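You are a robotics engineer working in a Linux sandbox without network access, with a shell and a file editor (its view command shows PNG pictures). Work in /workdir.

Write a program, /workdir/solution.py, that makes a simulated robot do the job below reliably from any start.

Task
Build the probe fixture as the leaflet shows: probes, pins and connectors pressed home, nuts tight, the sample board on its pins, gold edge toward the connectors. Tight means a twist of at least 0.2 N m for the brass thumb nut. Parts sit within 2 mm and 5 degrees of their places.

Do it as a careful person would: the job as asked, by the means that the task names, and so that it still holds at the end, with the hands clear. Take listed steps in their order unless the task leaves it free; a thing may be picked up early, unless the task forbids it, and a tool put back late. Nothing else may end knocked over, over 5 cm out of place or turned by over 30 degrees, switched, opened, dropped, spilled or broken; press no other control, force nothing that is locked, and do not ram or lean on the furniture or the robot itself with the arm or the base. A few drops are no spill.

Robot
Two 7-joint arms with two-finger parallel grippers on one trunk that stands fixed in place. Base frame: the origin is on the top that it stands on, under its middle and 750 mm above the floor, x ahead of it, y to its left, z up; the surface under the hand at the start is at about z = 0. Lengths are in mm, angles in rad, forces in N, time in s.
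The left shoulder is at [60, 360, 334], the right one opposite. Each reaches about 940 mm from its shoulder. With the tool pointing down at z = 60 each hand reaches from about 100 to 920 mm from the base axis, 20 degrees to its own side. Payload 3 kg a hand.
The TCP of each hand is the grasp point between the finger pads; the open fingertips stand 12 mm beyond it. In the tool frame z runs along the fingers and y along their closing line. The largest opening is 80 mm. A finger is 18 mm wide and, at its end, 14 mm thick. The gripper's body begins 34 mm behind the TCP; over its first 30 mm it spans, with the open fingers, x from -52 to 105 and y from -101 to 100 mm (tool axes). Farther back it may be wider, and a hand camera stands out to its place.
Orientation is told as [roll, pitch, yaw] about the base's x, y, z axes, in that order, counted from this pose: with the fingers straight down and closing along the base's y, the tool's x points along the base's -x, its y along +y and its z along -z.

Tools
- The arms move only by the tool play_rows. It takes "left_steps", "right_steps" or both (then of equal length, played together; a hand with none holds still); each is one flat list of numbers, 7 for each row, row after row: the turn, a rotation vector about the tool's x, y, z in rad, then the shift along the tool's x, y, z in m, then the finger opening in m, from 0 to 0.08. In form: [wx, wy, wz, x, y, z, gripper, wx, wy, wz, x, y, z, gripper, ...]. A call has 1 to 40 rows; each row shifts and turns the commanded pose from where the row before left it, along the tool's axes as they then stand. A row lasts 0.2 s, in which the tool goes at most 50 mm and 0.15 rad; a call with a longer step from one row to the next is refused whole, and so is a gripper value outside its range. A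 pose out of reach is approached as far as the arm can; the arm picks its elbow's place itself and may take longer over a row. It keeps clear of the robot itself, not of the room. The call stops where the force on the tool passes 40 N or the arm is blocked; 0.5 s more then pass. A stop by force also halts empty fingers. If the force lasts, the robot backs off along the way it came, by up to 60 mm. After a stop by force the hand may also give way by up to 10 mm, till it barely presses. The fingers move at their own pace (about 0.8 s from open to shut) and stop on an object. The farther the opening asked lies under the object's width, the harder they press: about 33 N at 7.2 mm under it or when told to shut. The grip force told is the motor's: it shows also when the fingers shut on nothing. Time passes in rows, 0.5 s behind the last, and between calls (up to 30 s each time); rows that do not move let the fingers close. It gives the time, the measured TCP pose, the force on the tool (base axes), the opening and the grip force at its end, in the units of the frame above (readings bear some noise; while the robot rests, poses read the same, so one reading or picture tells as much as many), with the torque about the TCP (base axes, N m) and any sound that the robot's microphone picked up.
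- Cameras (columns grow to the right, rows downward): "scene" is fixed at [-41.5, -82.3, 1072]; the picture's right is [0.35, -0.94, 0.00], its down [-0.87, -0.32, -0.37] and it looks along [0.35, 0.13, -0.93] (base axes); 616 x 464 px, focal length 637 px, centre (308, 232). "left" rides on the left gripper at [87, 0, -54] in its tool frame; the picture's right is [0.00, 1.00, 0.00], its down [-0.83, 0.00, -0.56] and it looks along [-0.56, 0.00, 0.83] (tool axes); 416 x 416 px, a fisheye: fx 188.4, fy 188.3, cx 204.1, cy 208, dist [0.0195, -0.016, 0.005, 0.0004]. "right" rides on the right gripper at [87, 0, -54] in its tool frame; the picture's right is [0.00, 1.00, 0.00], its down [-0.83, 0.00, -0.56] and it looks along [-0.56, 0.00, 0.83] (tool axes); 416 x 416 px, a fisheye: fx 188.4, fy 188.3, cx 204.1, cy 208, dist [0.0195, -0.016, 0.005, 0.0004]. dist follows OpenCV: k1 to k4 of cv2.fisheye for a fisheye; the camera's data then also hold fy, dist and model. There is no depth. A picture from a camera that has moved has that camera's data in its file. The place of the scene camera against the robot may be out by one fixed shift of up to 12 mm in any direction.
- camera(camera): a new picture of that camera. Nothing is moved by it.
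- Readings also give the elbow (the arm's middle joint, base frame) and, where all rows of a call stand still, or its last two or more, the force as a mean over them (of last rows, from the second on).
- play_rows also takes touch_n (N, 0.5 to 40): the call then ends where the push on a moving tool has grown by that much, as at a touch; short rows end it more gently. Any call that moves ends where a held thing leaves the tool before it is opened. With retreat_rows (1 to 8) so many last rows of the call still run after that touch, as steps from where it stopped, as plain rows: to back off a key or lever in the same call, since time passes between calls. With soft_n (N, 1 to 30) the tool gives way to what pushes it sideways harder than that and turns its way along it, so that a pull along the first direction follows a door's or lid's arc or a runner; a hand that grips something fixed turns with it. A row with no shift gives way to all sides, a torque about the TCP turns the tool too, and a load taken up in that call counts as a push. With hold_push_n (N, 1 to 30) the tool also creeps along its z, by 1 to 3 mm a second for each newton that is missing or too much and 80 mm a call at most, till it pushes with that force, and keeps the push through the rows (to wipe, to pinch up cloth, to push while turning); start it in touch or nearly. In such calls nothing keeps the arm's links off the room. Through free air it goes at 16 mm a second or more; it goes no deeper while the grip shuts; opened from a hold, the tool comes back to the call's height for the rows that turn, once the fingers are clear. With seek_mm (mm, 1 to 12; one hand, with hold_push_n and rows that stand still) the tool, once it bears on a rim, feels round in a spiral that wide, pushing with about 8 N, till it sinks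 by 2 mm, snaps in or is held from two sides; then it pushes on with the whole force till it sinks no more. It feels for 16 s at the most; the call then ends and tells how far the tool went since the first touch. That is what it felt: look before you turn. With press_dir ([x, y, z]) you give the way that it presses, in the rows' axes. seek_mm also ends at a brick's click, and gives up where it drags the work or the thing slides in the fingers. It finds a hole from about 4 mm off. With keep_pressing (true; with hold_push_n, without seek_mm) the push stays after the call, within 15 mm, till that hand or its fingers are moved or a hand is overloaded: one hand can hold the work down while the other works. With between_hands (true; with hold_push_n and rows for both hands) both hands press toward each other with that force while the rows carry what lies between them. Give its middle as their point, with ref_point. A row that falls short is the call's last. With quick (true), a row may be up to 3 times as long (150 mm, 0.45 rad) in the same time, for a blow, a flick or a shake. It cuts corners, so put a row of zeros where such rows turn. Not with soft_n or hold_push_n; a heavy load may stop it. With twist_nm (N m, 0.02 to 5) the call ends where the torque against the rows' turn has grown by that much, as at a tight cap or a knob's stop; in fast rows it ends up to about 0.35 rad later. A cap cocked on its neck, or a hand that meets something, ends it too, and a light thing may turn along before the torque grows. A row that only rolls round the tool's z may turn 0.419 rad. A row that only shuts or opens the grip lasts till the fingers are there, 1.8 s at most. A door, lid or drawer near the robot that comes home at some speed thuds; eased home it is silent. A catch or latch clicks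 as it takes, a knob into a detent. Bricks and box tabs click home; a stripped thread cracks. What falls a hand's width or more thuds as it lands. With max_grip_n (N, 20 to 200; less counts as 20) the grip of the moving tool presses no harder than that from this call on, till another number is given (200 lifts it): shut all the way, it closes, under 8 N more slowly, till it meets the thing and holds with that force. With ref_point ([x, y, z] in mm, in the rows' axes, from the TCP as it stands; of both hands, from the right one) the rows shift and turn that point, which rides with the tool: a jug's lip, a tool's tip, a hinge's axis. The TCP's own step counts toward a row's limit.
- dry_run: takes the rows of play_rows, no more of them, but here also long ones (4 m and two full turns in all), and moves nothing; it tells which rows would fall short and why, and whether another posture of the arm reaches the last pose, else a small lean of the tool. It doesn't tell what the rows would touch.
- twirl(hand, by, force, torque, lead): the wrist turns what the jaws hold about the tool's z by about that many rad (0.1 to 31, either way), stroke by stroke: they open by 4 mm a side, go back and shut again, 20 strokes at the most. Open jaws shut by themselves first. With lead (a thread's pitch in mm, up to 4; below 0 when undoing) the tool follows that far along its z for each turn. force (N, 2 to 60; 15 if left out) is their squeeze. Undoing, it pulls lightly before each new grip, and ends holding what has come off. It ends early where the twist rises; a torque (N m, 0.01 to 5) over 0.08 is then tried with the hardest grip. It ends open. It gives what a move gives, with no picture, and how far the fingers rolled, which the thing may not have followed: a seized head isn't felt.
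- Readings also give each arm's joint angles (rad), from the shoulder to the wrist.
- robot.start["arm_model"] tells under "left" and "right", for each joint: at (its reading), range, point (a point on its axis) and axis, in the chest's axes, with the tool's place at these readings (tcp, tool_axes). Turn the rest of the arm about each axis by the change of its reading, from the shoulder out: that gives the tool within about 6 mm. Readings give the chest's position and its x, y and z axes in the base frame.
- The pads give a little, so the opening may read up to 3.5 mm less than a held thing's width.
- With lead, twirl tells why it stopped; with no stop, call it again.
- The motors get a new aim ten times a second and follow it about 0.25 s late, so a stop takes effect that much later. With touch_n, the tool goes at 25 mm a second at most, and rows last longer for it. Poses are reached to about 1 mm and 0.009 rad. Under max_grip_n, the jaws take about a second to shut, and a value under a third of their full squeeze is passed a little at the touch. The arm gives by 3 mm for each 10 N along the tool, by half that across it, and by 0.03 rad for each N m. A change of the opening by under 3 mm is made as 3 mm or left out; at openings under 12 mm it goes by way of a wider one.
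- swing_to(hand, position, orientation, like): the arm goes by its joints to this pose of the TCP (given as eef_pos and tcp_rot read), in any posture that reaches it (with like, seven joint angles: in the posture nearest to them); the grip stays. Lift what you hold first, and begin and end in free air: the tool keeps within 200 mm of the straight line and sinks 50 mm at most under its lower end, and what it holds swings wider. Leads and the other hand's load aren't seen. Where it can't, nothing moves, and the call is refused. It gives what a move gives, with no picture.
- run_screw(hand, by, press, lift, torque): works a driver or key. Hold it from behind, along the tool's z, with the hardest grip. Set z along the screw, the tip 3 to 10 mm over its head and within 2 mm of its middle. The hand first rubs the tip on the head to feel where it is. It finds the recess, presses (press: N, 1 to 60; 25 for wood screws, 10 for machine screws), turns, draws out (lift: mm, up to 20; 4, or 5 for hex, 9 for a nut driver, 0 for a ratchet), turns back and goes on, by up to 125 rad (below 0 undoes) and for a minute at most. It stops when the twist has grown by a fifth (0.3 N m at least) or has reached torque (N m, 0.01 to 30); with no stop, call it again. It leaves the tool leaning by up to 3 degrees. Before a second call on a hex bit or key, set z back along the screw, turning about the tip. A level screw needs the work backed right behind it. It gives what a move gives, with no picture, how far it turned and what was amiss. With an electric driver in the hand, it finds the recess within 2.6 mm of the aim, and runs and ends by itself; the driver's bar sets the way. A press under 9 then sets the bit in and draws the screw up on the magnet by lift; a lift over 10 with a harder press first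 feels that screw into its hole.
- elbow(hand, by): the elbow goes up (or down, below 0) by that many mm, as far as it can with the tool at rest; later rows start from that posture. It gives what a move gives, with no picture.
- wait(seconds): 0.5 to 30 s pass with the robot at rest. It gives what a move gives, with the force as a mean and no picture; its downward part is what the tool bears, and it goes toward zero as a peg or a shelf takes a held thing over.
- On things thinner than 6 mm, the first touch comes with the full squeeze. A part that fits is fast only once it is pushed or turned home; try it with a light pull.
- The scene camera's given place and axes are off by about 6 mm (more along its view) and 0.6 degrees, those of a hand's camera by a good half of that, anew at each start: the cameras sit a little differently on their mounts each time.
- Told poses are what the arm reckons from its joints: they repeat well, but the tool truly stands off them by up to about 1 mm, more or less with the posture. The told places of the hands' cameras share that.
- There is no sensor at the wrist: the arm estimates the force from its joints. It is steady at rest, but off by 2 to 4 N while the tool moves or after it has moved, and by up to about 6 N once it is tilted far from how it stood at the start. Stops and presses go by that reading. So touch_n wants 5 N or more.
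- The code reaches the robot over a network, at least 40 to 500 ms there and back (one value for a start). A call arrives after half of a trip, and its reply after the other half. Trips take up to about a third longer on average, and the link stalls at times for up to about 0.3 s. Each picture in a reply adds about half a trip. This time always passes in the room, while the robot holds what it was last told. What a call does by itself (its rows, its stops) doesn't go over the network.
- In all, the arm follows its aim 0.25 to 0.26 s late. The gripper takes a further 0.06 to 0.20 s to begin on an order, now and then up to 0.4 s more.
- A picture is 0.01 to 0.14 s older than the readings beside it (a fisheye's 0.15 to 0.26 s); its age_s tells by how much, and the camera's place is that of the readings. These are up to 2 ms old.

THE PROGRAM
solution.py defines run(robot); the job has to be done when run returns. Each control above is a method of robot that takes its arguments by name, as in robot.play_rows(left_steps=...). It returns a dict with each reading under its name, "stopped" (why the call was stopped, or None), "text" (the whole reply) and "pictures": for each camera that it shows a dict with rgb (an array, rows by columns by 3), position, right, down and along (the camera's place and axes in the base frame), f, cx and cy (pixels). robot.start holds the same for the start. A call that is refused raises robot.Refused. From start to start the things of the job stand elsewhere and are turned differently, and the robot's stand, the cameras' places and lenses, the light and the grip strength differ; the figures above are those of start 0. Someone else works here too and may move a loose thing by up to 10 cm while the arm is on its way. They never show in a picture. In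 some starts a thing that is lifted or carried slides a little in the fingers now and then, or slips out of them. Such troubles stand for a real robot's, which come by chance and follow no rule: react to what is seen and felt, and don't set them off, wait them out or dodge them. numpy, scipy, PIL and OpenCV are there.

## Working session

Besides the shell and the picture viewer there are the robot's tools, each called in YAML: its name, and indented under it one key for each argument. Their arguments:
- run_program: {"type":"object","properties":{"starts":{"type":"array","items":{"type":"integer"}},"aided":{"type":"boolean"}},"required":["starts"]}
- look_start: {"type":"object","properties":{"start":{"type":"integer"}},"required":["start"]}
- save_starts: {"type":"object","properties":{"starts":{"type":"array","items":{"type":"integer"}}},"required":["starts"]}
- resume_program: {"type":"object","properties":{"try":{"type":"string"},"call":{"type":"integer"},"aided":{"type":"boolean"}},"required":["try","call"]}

Start 0 reads:
clock: 0.0
left_eef_pos: [579.5, 170.2, 275.1]
left_tcp_rot: [0.0, 0.0, 0.0]
left_wrist_force: [0.0, 0.0, 0.0]
left_moment: [0.0, 0.0, 0.0]
left_opening: 79.9
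left_grip_force: 0.0
left_joint angles: [0.274, 0.077, 0.077, 2.126, -0.007, 0.939, 0.356]
left_elbow: [161.1, 324.9, 643.0]
right_eef_pos: [523.2, -421.9, 251.6]
right_tcp_rot: [0.0, 0.0, -0.002]
right_wrist_force: [0.0, 0.0, 0.0]
right_moment: [0.0, 0.0, 0.0]
right_opening: 79.9
right_grip_force: 0.1
right_joint angles: [-0.14, -0.129, 0.007, 2.443, 0.0, 0.827, -0.133]
right_elbow: [101.2, -365.0, 658.2]
chest position: [-0.0, 0.2, 334.1]
chest axes: [[1.0, 0.0, 0.0], [0.0, 1.0, 0.0], [0.0, 0.0, 1.0]]
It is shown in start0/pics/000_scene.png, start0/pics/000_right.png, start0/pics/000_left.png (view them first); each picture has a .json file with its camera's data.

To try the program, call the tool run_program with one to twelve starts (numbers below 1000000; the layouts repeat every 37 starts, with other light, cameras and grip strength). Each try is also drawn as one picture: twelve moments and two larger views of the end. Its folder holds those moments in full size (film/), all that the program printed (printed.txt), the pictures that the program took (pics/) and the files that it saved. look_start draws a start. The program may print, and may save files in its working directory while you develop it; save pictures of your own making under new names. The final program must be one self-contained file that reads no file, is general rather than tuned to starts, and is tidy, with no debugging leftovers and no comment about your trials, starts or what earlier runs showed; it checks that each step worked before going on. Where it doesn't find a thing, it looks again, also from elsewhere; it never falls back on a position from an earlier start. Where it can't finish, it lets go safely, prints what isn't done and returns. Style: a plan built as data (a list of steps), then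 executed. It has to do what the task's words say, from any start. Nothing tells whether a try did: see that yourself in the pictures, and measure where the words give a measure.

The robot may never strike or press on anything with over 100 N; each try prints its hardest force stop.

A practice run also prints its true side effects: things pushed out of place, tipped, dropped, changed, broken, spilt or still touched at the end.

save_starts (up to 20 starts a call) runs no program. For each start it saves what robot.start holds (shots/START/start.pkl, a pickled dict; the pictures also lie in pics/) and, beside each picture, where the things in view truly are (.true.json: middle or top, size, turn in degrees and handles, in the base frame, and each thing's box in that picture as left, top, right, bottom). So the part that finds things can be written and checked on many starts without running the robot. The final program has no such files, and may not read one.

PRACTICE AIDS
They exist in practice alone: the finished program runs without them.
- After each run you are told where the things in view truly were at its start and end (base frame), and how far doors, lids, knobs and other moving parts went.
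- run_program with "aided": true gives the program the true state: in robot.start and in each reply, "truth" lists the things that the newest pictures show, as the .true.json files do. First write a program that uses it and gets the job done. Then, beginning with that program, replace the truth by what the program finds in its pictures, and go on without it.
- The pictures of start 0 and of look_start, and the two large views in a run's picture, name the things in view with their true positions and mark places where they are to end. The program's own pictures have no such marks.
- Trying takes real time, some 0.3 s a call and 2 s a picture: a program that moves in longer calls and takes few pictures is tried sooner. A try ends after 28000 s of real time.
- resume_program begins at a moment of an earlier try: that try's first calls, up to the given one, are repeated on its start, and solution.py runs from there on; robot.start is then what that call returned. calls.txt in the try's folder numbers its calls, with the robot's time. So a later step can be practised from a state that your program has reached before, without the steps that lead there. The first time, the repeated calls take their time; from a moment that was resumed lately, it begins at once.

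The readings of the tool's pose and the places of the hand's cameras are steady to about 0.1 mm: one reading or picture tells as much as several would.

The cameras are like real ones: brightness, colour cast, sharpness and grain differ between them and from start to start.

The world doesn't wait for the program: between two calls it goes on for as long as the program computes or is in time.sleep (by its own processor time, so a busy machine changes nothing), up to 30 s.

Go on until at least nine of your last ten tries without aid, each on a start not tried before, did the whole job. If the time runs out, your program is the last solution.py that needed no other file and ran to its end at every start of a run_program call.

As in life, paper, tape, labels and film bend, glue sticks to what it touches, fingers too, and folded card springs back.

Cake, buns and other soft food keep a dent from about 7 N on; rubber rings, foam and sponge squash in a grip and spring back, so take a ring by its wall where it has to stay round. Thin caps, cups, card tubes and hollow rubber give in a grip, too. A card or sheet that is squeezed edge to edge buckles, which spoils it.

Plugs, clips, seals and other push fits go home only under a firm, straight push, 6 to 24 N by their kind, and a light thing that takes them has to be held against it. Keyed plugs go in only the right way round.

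```bash
cd /workdir; ls -laR . | head -50; cat start0/pics/*.json | head -300; nproc; free -g
```

```text
.:
total 16
drwxr-xr-x  4 agent agent 4096 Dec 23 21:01 .
drwxr-xr-x 22 root  root  4096 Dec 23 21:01 ..
drwxr-xr-x  2 agent agent 4096 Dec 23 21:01 pics
drwxr-xr-x  3 agent agent 4096 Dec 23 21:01 start0

./pics:
total 8
drwxr-xr-x 2 agent agent 4096 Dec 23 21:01 .
drwxr-xr-x 4 agent agent 4096 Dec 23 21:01 ..

./start0:
total 12
drwxr-xr-x 3 agent agent 4096 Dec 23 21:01 .
drwxr-xr-x 4 agent agent 4096 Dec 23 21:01 ..
drwxr-xr-x 2 agent agent 4096 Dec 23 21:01 pics

./start0/pics:
total 1004
drwxr-xr-x 2 agent agent   4096 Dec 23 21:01 .
drwxr-xr-x 3 agent agent   4096 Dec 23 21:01 ..
-rw-r--r-- 1 agent agent    265 Jan  1  1970 000_left.json
-rw-r--r-- 1 agent agent 261736 Jan  1  1970 000_left.png
-rw-r--r-- 1 agent agent    267 Jan  1  1970 000_right.json
-rw-r--r-- 1 agent agent 241412 Jan  1  1970 000_right.png
-rw-r--r-- 1 agent agent    194 Jan  1  1970 000_scene.json
-rw-r--r-- 1 agent agent 500463 Jan  1  1970 000_scene.png
{"position": [493.3, 170.2, 328.3], "right": [0.0023, 1.0, 0.0011], "down": [0.827, -0.0025, 0.5622], "along": [0.5622, -0.0004, -0.827], "f": 188.4, "cx": 204.1, "cy": 208.0, "fy": 188.3, "dist": [0.0195, -0.016, 0.005, 0.0004], "model": "fisheye", "age_s": 0.194}{"position": [437.1, -422.8, 305.0], "right": [0.0031, 1.0, 0.0007], "down": [0.8268, -0.003, 0.5624], "along": [0.5624, -0.0012, -0.8268], "f": 188.4, "cx": 204.1, "cy": 208.0, "fy": 188.3, "dist": [0.0195, -0.016, 0.005, 0.0004], "model": "fisheye", "age_s": 0.157}{"position": [-41.5, -82.3, 1072.0], "right": [0.3453, -0.9385, 0.0], "down": [-0.8707, -0.3204, -0.373], "along": [0.3501, 0.1288, -0.9278], "f": 637.4, "cx": 308.0, "cy": 232.0, "age_s": 0.08}2
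               total        used        free      shared  buff/cache   available
Mem:               3           0           3           0           0           3
Swap:              0           0           0
```

View /workdir/start0/pics/000_scene.png

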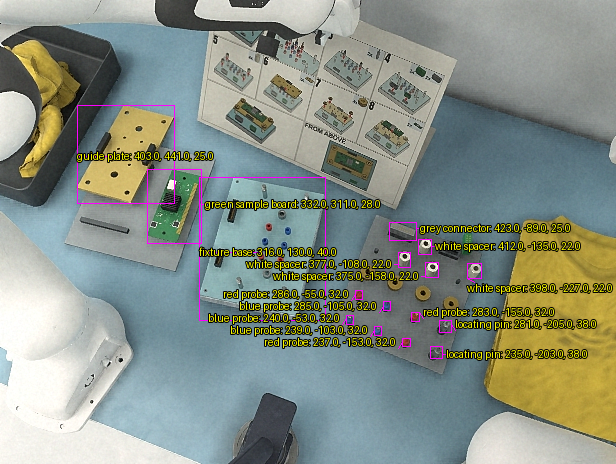

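View /workdir/start0/pics/000_right.png

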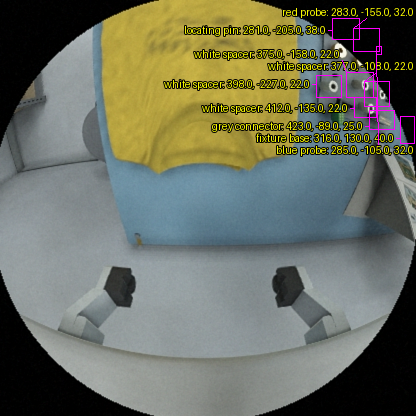

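View /workdir/start0/pics/000_left.png

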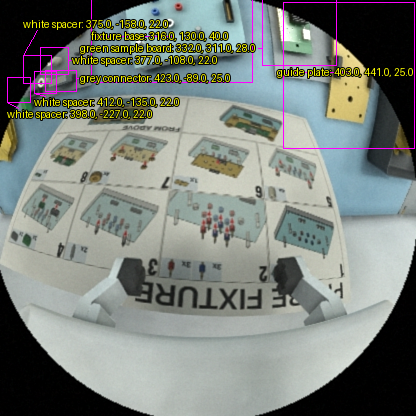

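save_starts:
  starts: [0,1,2,3,4,5,6,7,8,9,10,11,12,13,14,15,16,17,18,19]

```text
shots/0: start.pkl, pics/000_scene.true.json, pics/000_right.true.json, pics/000_left.true.json
shots/1: start.pkl, pics/000_scene.true.json, pics/000_right.true.json, pics/000_left.true.json
shots/2: start.pkl, pics/000_scene.true.json, pics/000_right.true.json, pics/000_left.true.json
shots/3: start.pkl, pics/000_scene.true.json, pics/000_right.true.json, pics/000_left.true.json
shots/4: start.pkl, pics/000_scene.true.json, pics/000_right.true.json, pics/000_left.true.json
shots/5: start.pkl, pics/000_scene.true.json, pics/000_right.true.json, pics/000_left.true.json
shots/6: start.pkl, pics/000_scene.true.json, pics/000_right.true.json, pics/000_left.true.json
shots/7: start.pkl, pics/000_scene.true.json, pics/000_right.true.json, pics/000_left.true.json
shots/8: start.pkl, pics/000_scene.true.json, pics/000_right.true.json, pics/000_left.true.json
shots/9: start.pkl, pics/000_scene.true.json, pics/000_right.true.json, pics/000_left.true.json
shots/10: start.pkl, pics/000_scene.true.json, pics/000_right.true.json, pics/000_left.true.json
shots/11: start.pkl, pics/000_scene.true.json, pics/000_right.true.json, pics/000_left.true.json
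shots/12: start.pkl, pics/000_scene.true.json, pics/000_right.true.json, pics/000_left.true.json
shots/13: start.pkl, pics/000_scene.true.json, pics/000_right.true.json, pics/000_left.true.json
shots/14: start.pkl, pics/000_scene.true.json, pics/000_right.true.json, pics/000_left.true.json
shots/15: start.pkl, pics/000_scene.true.json, pics/000_right.true.json, pics/000_left.true.json
shots/16: start.pkl, pics/000_scene.true.json, pics/000_right.true.json, pics/000_left.true.json
shots/17: start.pkl, pics/000_scene.true.json, pics/000_right.true.json, pics/000_left.true.json
shots/18: start.pkl, pics/000_scene.true.json, pics/000_right.true.json, pics/000_left.true.json
shots/19: start.pkl, pics/000_scene.true.json, pics/000_right.true.json, pics/000_left.true.json
```

look_start:
  start: 1

```text
clock: 0.0
left_eef_pos: [616.4, 208.2, 313.5]
left_tcp_rot: [0.0, 0.0, 0.0]
left_wrist_force: [0.0, 0.0, 0.0]
left_moment: [0.0, 0.0, 0.0]
left_opening: 79.9
left_grip_force: 0.0
left_joint angles: [0.183, 0.103, 0.086, 1.988, -0.01, 1.051, 0.272]
left_elbow: [171.1, 332.1, 640.0]
right_eef_pos: [581.0, -291.7, 270.1]
right_tcp_rot: [0.0, 0.0, 0.0]
right_wrist_force: [0.0, 0.0, 0.0]
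right_moment: [0.0, 0.0, 0.0]
right_opening: 79.9
right_grip_force: 0.0
right_joint angles: [0.077, 0.007, 0.052, 2.231, 0.0, 0.904, 0.131]
right_elbow: [144.1, -348.9, 649.1]
chest position: [-0.0, -0.0, 334.2]
chest axes: [[1.0, 0.0, 0.0], [0.0, 1.0, 0.0], [0.0, 0.0, 1.0]]
pictures: runs/002_start1/pics/000_scene.png, runs/002_start1/pics/000_right.png, runs/002_start1/pics/000_left.png
```

```bash
cd /workdir; ls -R shots/0 runs; cat shots/0/pics/000_scene.true.json; echo; python3 -c "
import pickle
d=pickle.load(open('shots/0/start.pkl','rb'))
for k,v in d.items():
    if k=='pictures':
        for c,p in v.items(): print(c,{a:(b if a!='rgb' else b.shape) for a,b in p.items()})
    else: print(k,repr(v))
"; python3 -c "import cv2, scipy, numpy, sys; print(cv2.__version__, scipy.__version__, numpy.__version__, sys.version)"; pip list 2>/dev/null
```

```text
runs:
002_start1

runs/002_start1:
pics

runs/002_start1/pics:
000_left.json
000_left.png
000_right.json
000_right.png
000_scene.json
000_scene.png

shots/0:
pics
start.pkl

shots/0/pics:
000_left.json
000_left.png
000_left.true.json
000_right.json
000_right.png
000_right.true.json
000_scene.json
000_scene.png
000_scene.true.json
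{"time_s": 0.0, "things": [{"name": "fixture base", "centre": [316.0, 130.0, 40.0], "size": [230.0, 170.0, 79.0], "yaw": -172.0, "tilt": 0, "foot_top_z": [0.0, 79.0], "box": [199, 177, 325, 320]}, {"name": "white spacer", "centre": [412.0, -135.0, 22.0], "size": [17.0, 17.0, 29.0], "yaw": 73.0, "tilt": 0, "foot_top_z": [7.0, 36.0], "box": [418, 239, 431, 254]}, {"name": "white spacer", "centre": [377.0, -108.0, 22.0], "size": [17.0, 17.0, 29.0], "yaw": -92.0, "tilt": 0, "foot_top_z": [7.0, 36.0], "box": [398, 252, 410, 267]}, {"name": "white spacer", "centre": [375.0, -158.0, 22.0], "size": [17.0, 17.0, 29.0], "yaw": -92.0, "tilt": 0, "foot_top_z": [7.0, 36.0], "box": [425, 262, 438, 277]}, {"name": "white spacer", "centre": [398.0, -227.0, 22.0], "size": [17.0, 17.0, 29.0], "yaw": -39.0, "tilt": 0, "foot_top_z": [7.0, 36.0], "box": [467, 263, 481, 278]}, {"name": "guide plate", "centre": [403.0, 441.0, 25.0], "size": [204.0, 104.0, 19.0], "yaw": -176.0, "tilt": 9, "foot_top_z": [0.0, 49.0], "box": [77, 105, 174, 203]}, {"name": "green sample board", "centre": [332.0, 311.0, 28.0], "size": [136.0, 56.0, 18.0], "yaw": 6.0, "tilt": 0, "foot_top_z": [19.0, 37.0], "box": [147, 169, 201, 243]}, {"name": "red probe", "centre": [237.0, -153.0, 32.0], "size": [11.0, 11.0, 46.0], "yaw": -92.0, "tilt": 0, "foot_top_z": [9.0, 55.0], "box": [402, 338, 410, 346]}, {"name": "blue probe", "centre": [240.0, -53.0, 32.0], "size": [11.0, 11.0, 46.0], "yaw": -92.0, "tilt": 0, "foot_top_z": [9.0, 55.0], "box": [346, 315, 353, 324]}, {"name": "red probe", "centre": [283.0, -155.0, 32.0], "size": [11.0, 11.0, 46.0], "yaw": -92.0, "tilt": 0, "foot_top_z": [9.0, 55.0], "box": [411, 312, 419, 321]}, {"name": "blue probe", "centre": [239.0, -103.0, 32.0], "size": [11.0, 11.0, 46.0], "yaw": -92.0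, "tilt": 0, "foot_top_z": [9.0, 55.0], "box": [374, 326, 381, 335]}, {"name": "blue probe", "centre": [285.0, -105.0, 32.0], "size": [11.0, 11.0, 46.0], "yaw": -92.0, "tilt": 0, "foot_top_z": [9.0, 55.0], "box": [383, 301, 390, 310]}, {"name": "red probe", "centre": [286.0, -55.0, 32.0], "size": [11.0, 11.0, 46.0], "yaw": -92.0, "tilt": 0, "foot_top_z": [9.0, 55.0], "box": [355, 290, 362, 299]}, {"name": "locating pin", "centre": [235.0, -203.0, 38.0], "size": [12.0, 12.0, 58.0], "yaw": -92.0, "tilt": 0, "foot_top_z": [9.0, 67.0], "box": [430, 346, 442, 358]}, {"name": "locating pin", "centre": [281.0, -205.0, 38.0], "size": [12.0, 12.0, 58.0], "yaw": -92.0, "tilt": 0, "foot_top_z": [9.0, 67.0], "box": [439, 320, 451, 332]}, {"name": "grey connector", "centre": [423.0, -89.0, 25.0], "size": [44.0, 13.0, 28.0], "yaw": -92.0, "tilt": 0, "foot_top_z": [11.0, 39.0], "box": [389, 222, 416, 240]}]}
stopped None
text 'clock: 0.0\nleft_eef_pos: [579.5, 170.2, 275.1]\nleft_tcp_rot: [0.0, 0.0, 0.0]\nleft_wrist_force: [0.0, 0.0, 0.0]\nleft_moment: [0.0, 0.0, 0.0]\nleft_opening: 79.9\nleft_grip_force: 0.0\nleft_joint angles: [0.274, 0.077, 0.077, 2.126, -0.007, 0.939, 0.356]\nleft_elbow: [161.1, 324.9, 643.0]\nright_eef_pos: [523.2, -421.9, 251.6]\nright_tcp_rot: [0.0, 0.0, -0.002]\nright_wrist_force: [0.0, 0.0, 0.0]\nright_moment: [0.0, 0.0, 0.0]\nright_opening: 79.9\nright_grip_force: 0.1\nright_joint angles: [-0.14, -0.129, 0.007, 2.443, 0.0, 0.827, -0.133]\nright_elbow: [101.2, -365.0, 658.2]\nchest position: [-0.0, 0.2, 334.1]\nchest axes: [[1.0, 0.0, 0.0], [0.0, 1.0, 0.0], [0.0, 0.0, 1.0]]'
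clock 0.0
left_eef_pos [579.5, 170.2, 275.1]
left_tcp_rot [0.0, 0.0, 0.0]
left_wrist_force [0.0, 0.0, 0.0]
left_moment [0.0, 0.0, 0.0]
left_opening 79.9
left_grip_force 0.0
left_joint angles [0.274, 0.077, 0.077, 2.126, -0.007, 0.939, 0.356]
left_elbow [161.1, 324.9, 643.0]
right_eef_pos [523.2, -421.9, 251.6]
right_tcp_rot [0.0, 0.0, -0.002]
right_wrist_force [0.0, 0.0, 0.0]
right_moment [0.0, 0.0, 0.0]
right_opening 79.9
right_grip_force 0.1
right_joint angles [-0.14, -0.129, 0.007, 2.443, 0.0, 0.827, -0.133]
right_elbow [101.2, -365.0, 658.2]
chest position [-0.0, 0.2, 334.1]
chest axes [[1.0, 0.0, 0.0], [0.0, 1.0, 0.0], [0.0, 0.0, 1.0]]
scene {'position': array([ -41.5,  -82.3, 1072. ]), 'right': array([ 0.3453, -0.9385,  0.    ]), 'down': array([-0.8707, -0.3204, -0.373 ]), 'along': array([ 0.3501,  0.1288, -0.9278]), 'f': 637.4, 'cx': 308.0, 'cy': 232.0, 'age_s': 0.08, 'rgb': (464, 616, 3)}
right {'position': array([ 437.1, -422.8,  305. ]), 'right': array([3.1e-03, 1.0e+00, 7.0e-04]), 'down': array([ 0.8268, -0.003 ,  0.5624]), 'along': array([ 0.5624, -0.0012, -0.8268]), 'f': 188.4, 'cx': 204.1, 'cy': 208.0, 'fy': 188.3, 'dist': array([ 0.0195, -0.016 ,  0.005 ,  0.0004]), 'model': 'fisheye', 'age_s': 0.157, 'rgb': (416, 416, 3)}
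left {'position': array([493.3, 170.2, 328.3]), 'right': array([0.0023, 1.    , 0.0011]), 'down': array([ 0.827 , -0.0025,  0.5622]), 'along': array([ 5.622e-01, -4.000e-04, -8.270e-01]), 'f': 188.4, 'cx': 204.1, 'cy': 208.0, 'fy': 188.3, 'dist': array([ 0.0195, -0.016 ,  0.005 ,  0.0004]), 'model': 'fisheye', 'age_s': 0.194, 'rgb': (416, 416, 3)}
arm_model {'left': {'at': [0.27471, 0.07749, 0.07714, 2.12581, -0.00768, 0.93864, 0.35552], 'range': [[-2.86234, 2.86234], [-1.72788, 1.72788], [-2.86234, 2.86234], [0.10472, 3.03687], [-2.86234, 2.86234], [-0.57596, 3.12414], [-3.64774, 2.07694]], 'point': [[60.0, 360.0, 0.0], [60.0, 360.0, 0.0], [83.6, 353.4, 315.1], [160.8, 325.0, 308.7], [497.0, 200.6, 148.3], [497.0, 200.6, 148.3], [579.5, 170.0, 41.3]], 'axis': [[0.0, 0.0, -1.0], [0.2713, 0.9625, 0.0], [-0.0745, 0.021, -0.997], [0.3444, 0.9388, -0.006], [-0.7561, 0.2811, 0.5911], [0.3487, 0.9373, 0.0002], [0.0002, -0.0003, 1.0]], 'slides': [False, False, False, False, False, False, False], 'tcp': [579.5, 170.0, -58.7], 'tool_axes': [[-1.0, 0.0006, 0.0002], [0.0006, 1.0, 0.0003], [-0.0002, 0.0003, -1.0]]}, 'right': {'at': [-0.1398, -0.12933, 0.00716, 2.44416, 0.0007, 0.82694, -0.13195], 'range': [[-2.86234, 2.86234], [-1.72788, 1.72788], [-2.86234, 2.86234], [0.10472, 3.03687], [-2.86234, 2.86234], [-0.57596, 3.12414], [-3.64774, 2.07694]], 'point': [[60.0, -360.0, 0.0], [60.0, -360.0, 0.0], [19.6, -354.3, 313.4], [100.7, -365.1, 324.0], [436.1, -410.1, 124.7], [436.1, -410.1, 124.7], [523.3, -421.9, 17.7]], 'axis': [[0.0, 0.0, 1.0], [0.1394, 0.9902, 0.0], [-0.1277, 0.018, 0.9916], [0.1324, 0.9912, -0.0009], [0.7292, -0.098, -0.6772], [0.1329, 0.9911, -0.0003], [-0.0002, -0.0003, -1.0]], 'slides': [False, False, False, False, False, False, False], 'tcp': [523.3, -421.9, -82.3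], 'tool_axes': [[-1.0, 0.0014, 0.0002], [0.0014, 1.0, -0.0003], [-0.0002, -0.0003, -1.0]]}}
4.12.0 1.16.1 2.3.5 3.13.15 (main, Aug  5 2026, 12:25:43) [GCC 15.3.0]
```

View /workdir/runs/002_start1/pics/000_scene.png

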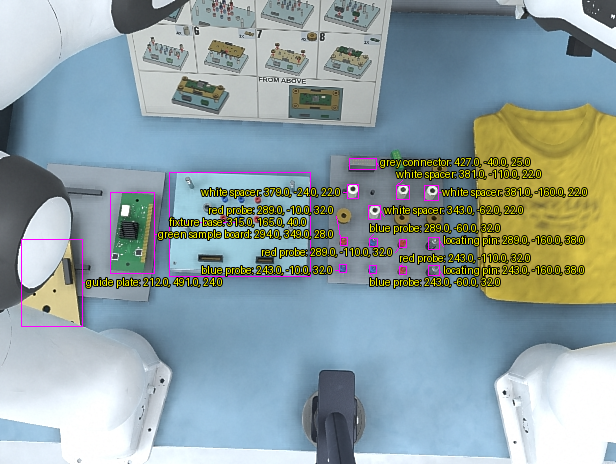

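```bash
cd /workdir; mkdir -p w; cat > w/mont.py <<'E'
import sys, cv2, numpy as np
def mont(files, out, cols, scale=1.0):
    ims=[cv2.imread(f) for f in files]
    ims=[cv2.resize(i,None,fx=scale,fy=scale,interpolation=cv2.INTER_CUBIC if scale>1 else cv2.INTER_AREA) for i in ims]
    h=max(i.shape[0] for i in ims); w=max(i.shape[1] for i in ims)
    rows=(len(ims)+cols-1)//cols
    M=np.zeros((rows*h,cols*w,3),np.uint8)
    for k,i in enumerate(ims):
        r,c=divmod(k,cols); M[r*h:r*h+i.shape[0],c*w:c*w+i.shape[1]]=i
    cv2.imwrite(out,M)
if __name__=='__main__':
    mont(sys.argv[4:],sys.argv[1],int(sys.argv[2]),float(sys.argv[3]))
E
python3 w/mont.py w/m.png 3 1 $(for i in 0 1 2 3 4 5 6 7 8; do echo shots/$i/pics/000_scene.png; done); python3 w/mont.py w/m2.png 1 3 shots/0/pics/000_scene.png
```

```text
(no output)
```

View /workdir/w/m.png

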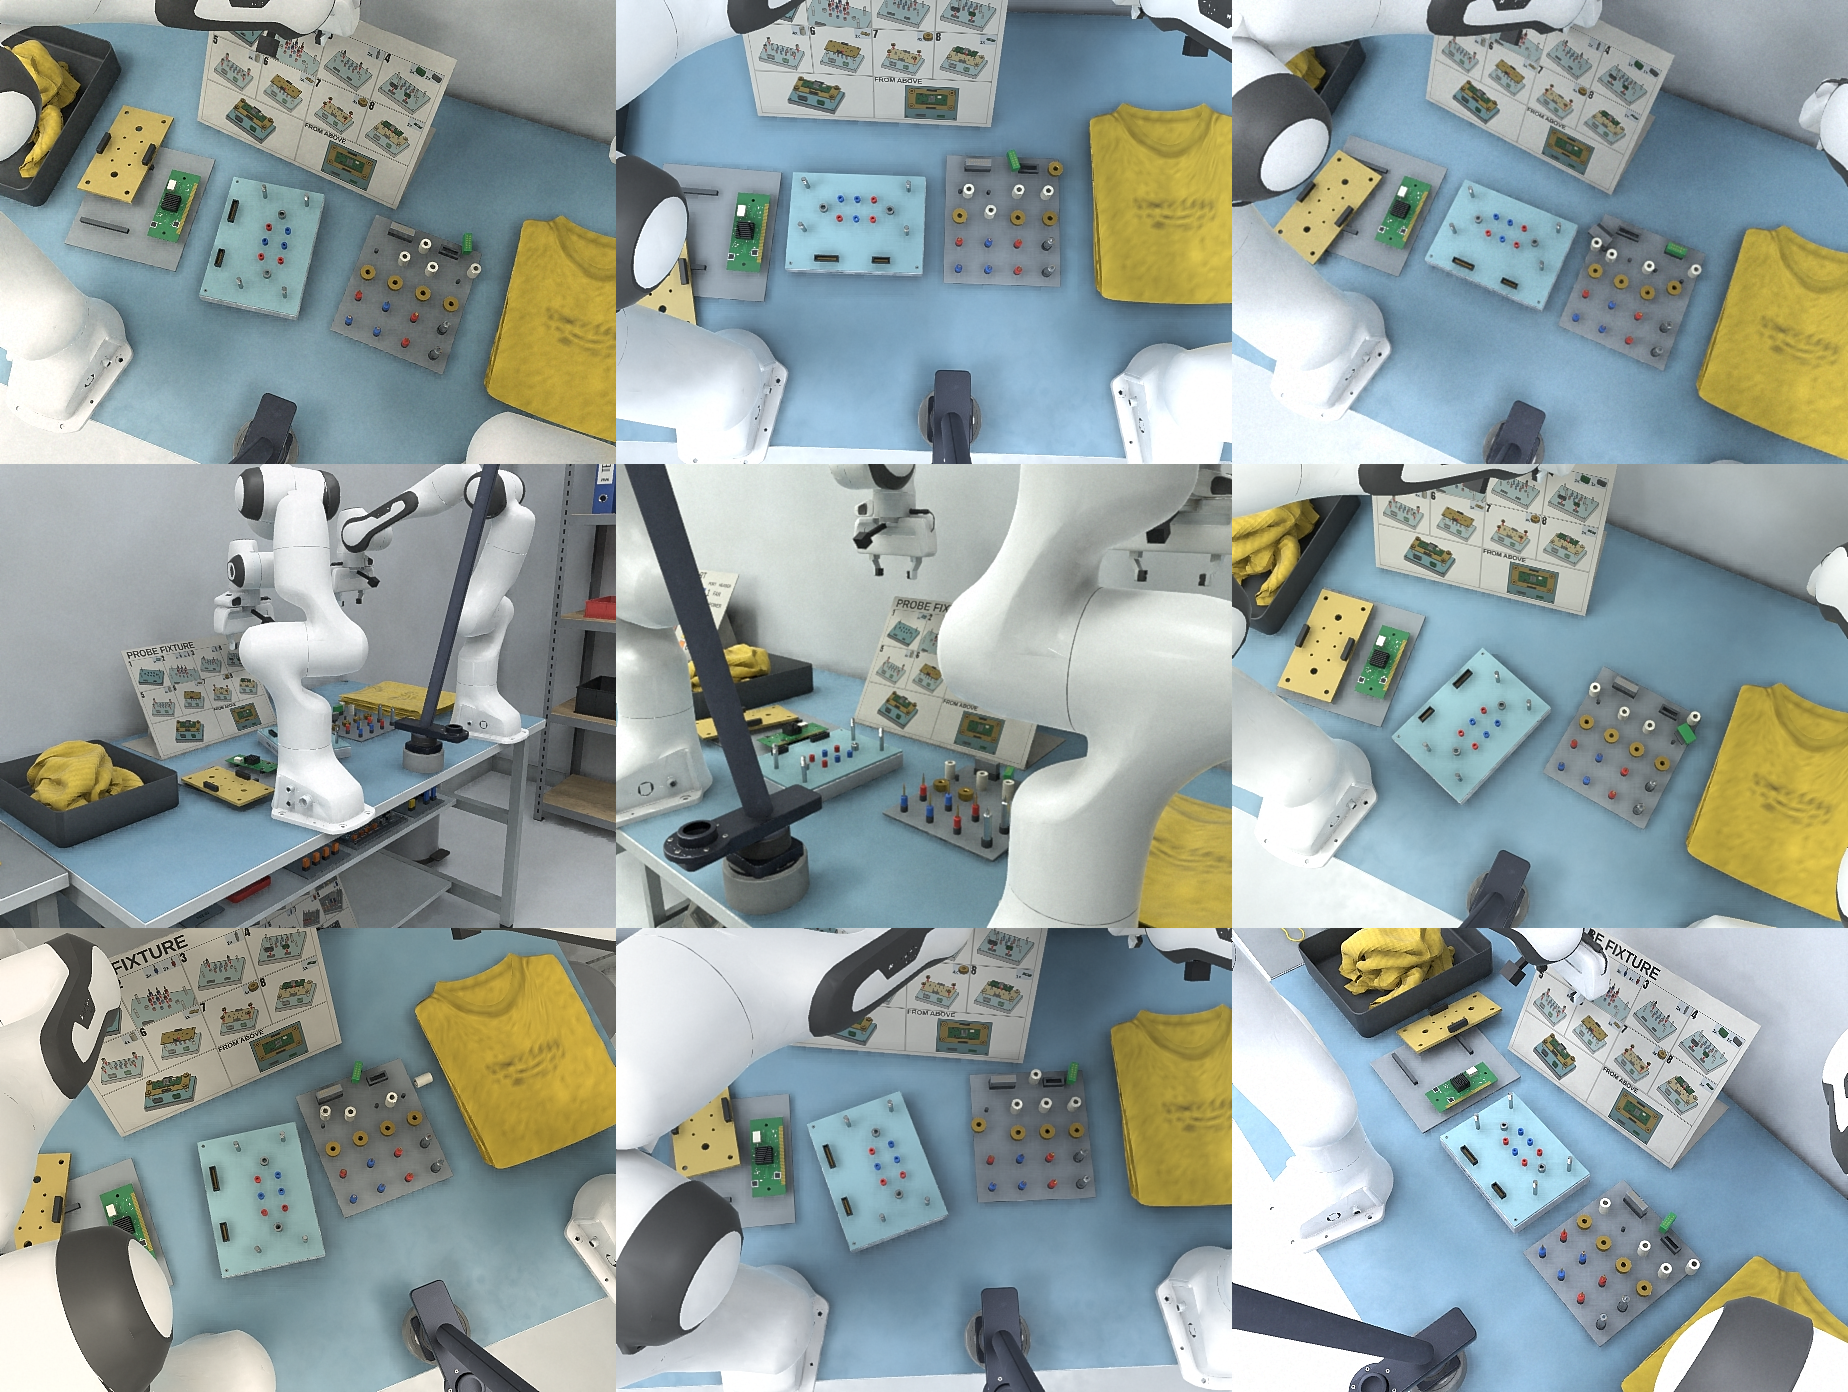

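View /workdir/w/m2.png

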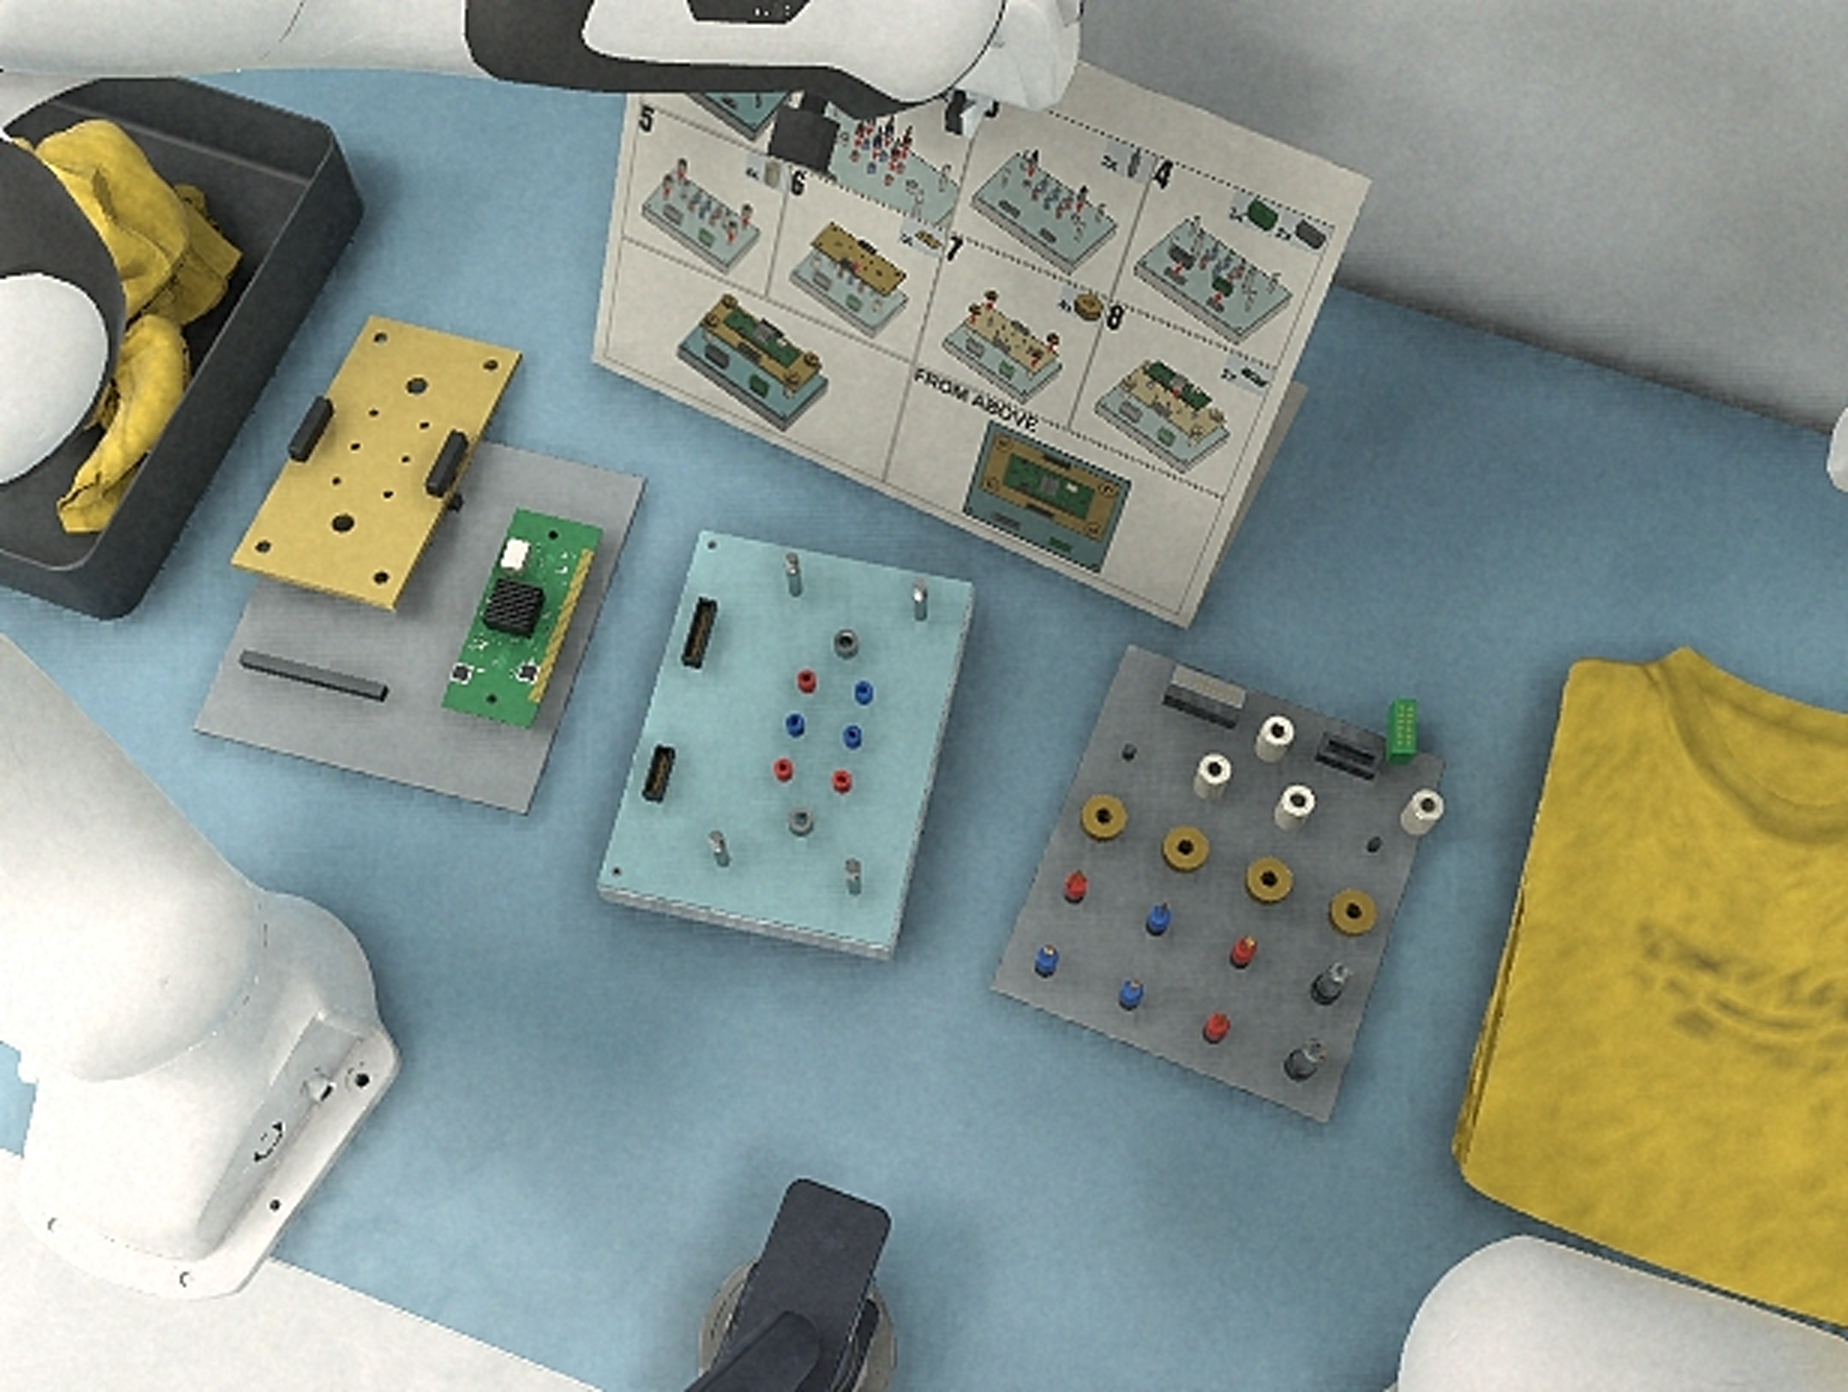

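save_starts:
  starts: [20,21,22,23,24,25,26,27,28,29,30,31,32,33,34,35,36,37,38,39]

```text
shots/20: start.pkl, pics/000_scene.true.json, pics/000_right.true.json, pics/000_left.true.json
shots/21: start.pkl, pics/000_scene.true.json, pics/000_right.true.json, pics/000_left.true.json
shots/22: start.pkl, pics/000_scene.true.json, pics/000_right.true.json, pics/000_left.true.json
shots/23: start.pkl, pics/000_scene.true.json, pics/000_right.true.json, pics/000_left.true.json
shots/24: start.pkl, pics/000_scene.true.json, pics/000_right.true.json, pics/000_left.true.json
shots/25: start.pkl, pics/000_scene.true.json, pics/000_right.true.json, pics/000_left.true.json
shots/26: start.pkl, pics/000_scene.true.json, pics/000_right.true.json, pics/000_left.true.json
shots/27: start.pkl, pics/000_scene.true.json, pics/000_right.true.json, pics/000_left.true.json
shots/28: start.pkl, pics/000_scene.true.json, pics/000_right.true.json, pics/000_left.true.json
shots/29: start.pkl, pics/000_scene.true.json, pics/000_right.true.json, pics/000_left.true.json
shots/30: start.pkl, pics/000_scene.true.json, pics/000_right.true.json, pics/000_left.true.json
shots/31: start.pkl, pics/000_scene.true.json, pics/000_right.true.json, pics/000_left.true.json
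shots/32: start.pkl, pics/000_scene.true.json, pics/000_right.true.json, pics/000_left.true.json
shots/33: start.pkl, pics/000_scene.true.json, pics/000_right.true.json, pics/000_left.true.json
shots/34: start.pkl, pics/000_scene.true.json, pics/000_right.true.json, pics/000_left.true.json
shots/35: start.pkl, pics/000_scene.true.json, pics/000_right.true.json, pics/000_left.true.json
shots/36: start.pkl, pics/000_scene.true.json, pics/000_right.true.json, pics/000_left.true.json
shots/37: start.pkl, pics/000_scene.true.json, pics/000_right.true.json, pics/000_left.true.json
shots/38: start.pkl, pics/000_scene.true.json, pics/000_right.true.json, pics/000_left.true.json
shots/39: start.pkl, pics/000_scene.true.json, pics/000_right.true.json, pics/000_left.true.json
```

```bash
cd /workdir; python3 w/mont.py w/m.png 3 1 $(for i in 9 10 11 12 13 14 15 16 17; do echo shots/$i/pics/000_scene.png; done); python3 w/mont.py w/m2.png 3 1 $(for i in 18 19 20 21 22 23 24 25 26; do echo shots/$i/pics/000_scene.png; done);python3 w/mont.py w/m3.png 3 1 $(for i in 27 28 29 30 31 32 33 34 35 36 37 38; do echo shots/$i/pics/000_scene.png; done)
```

```text
(no output)
```

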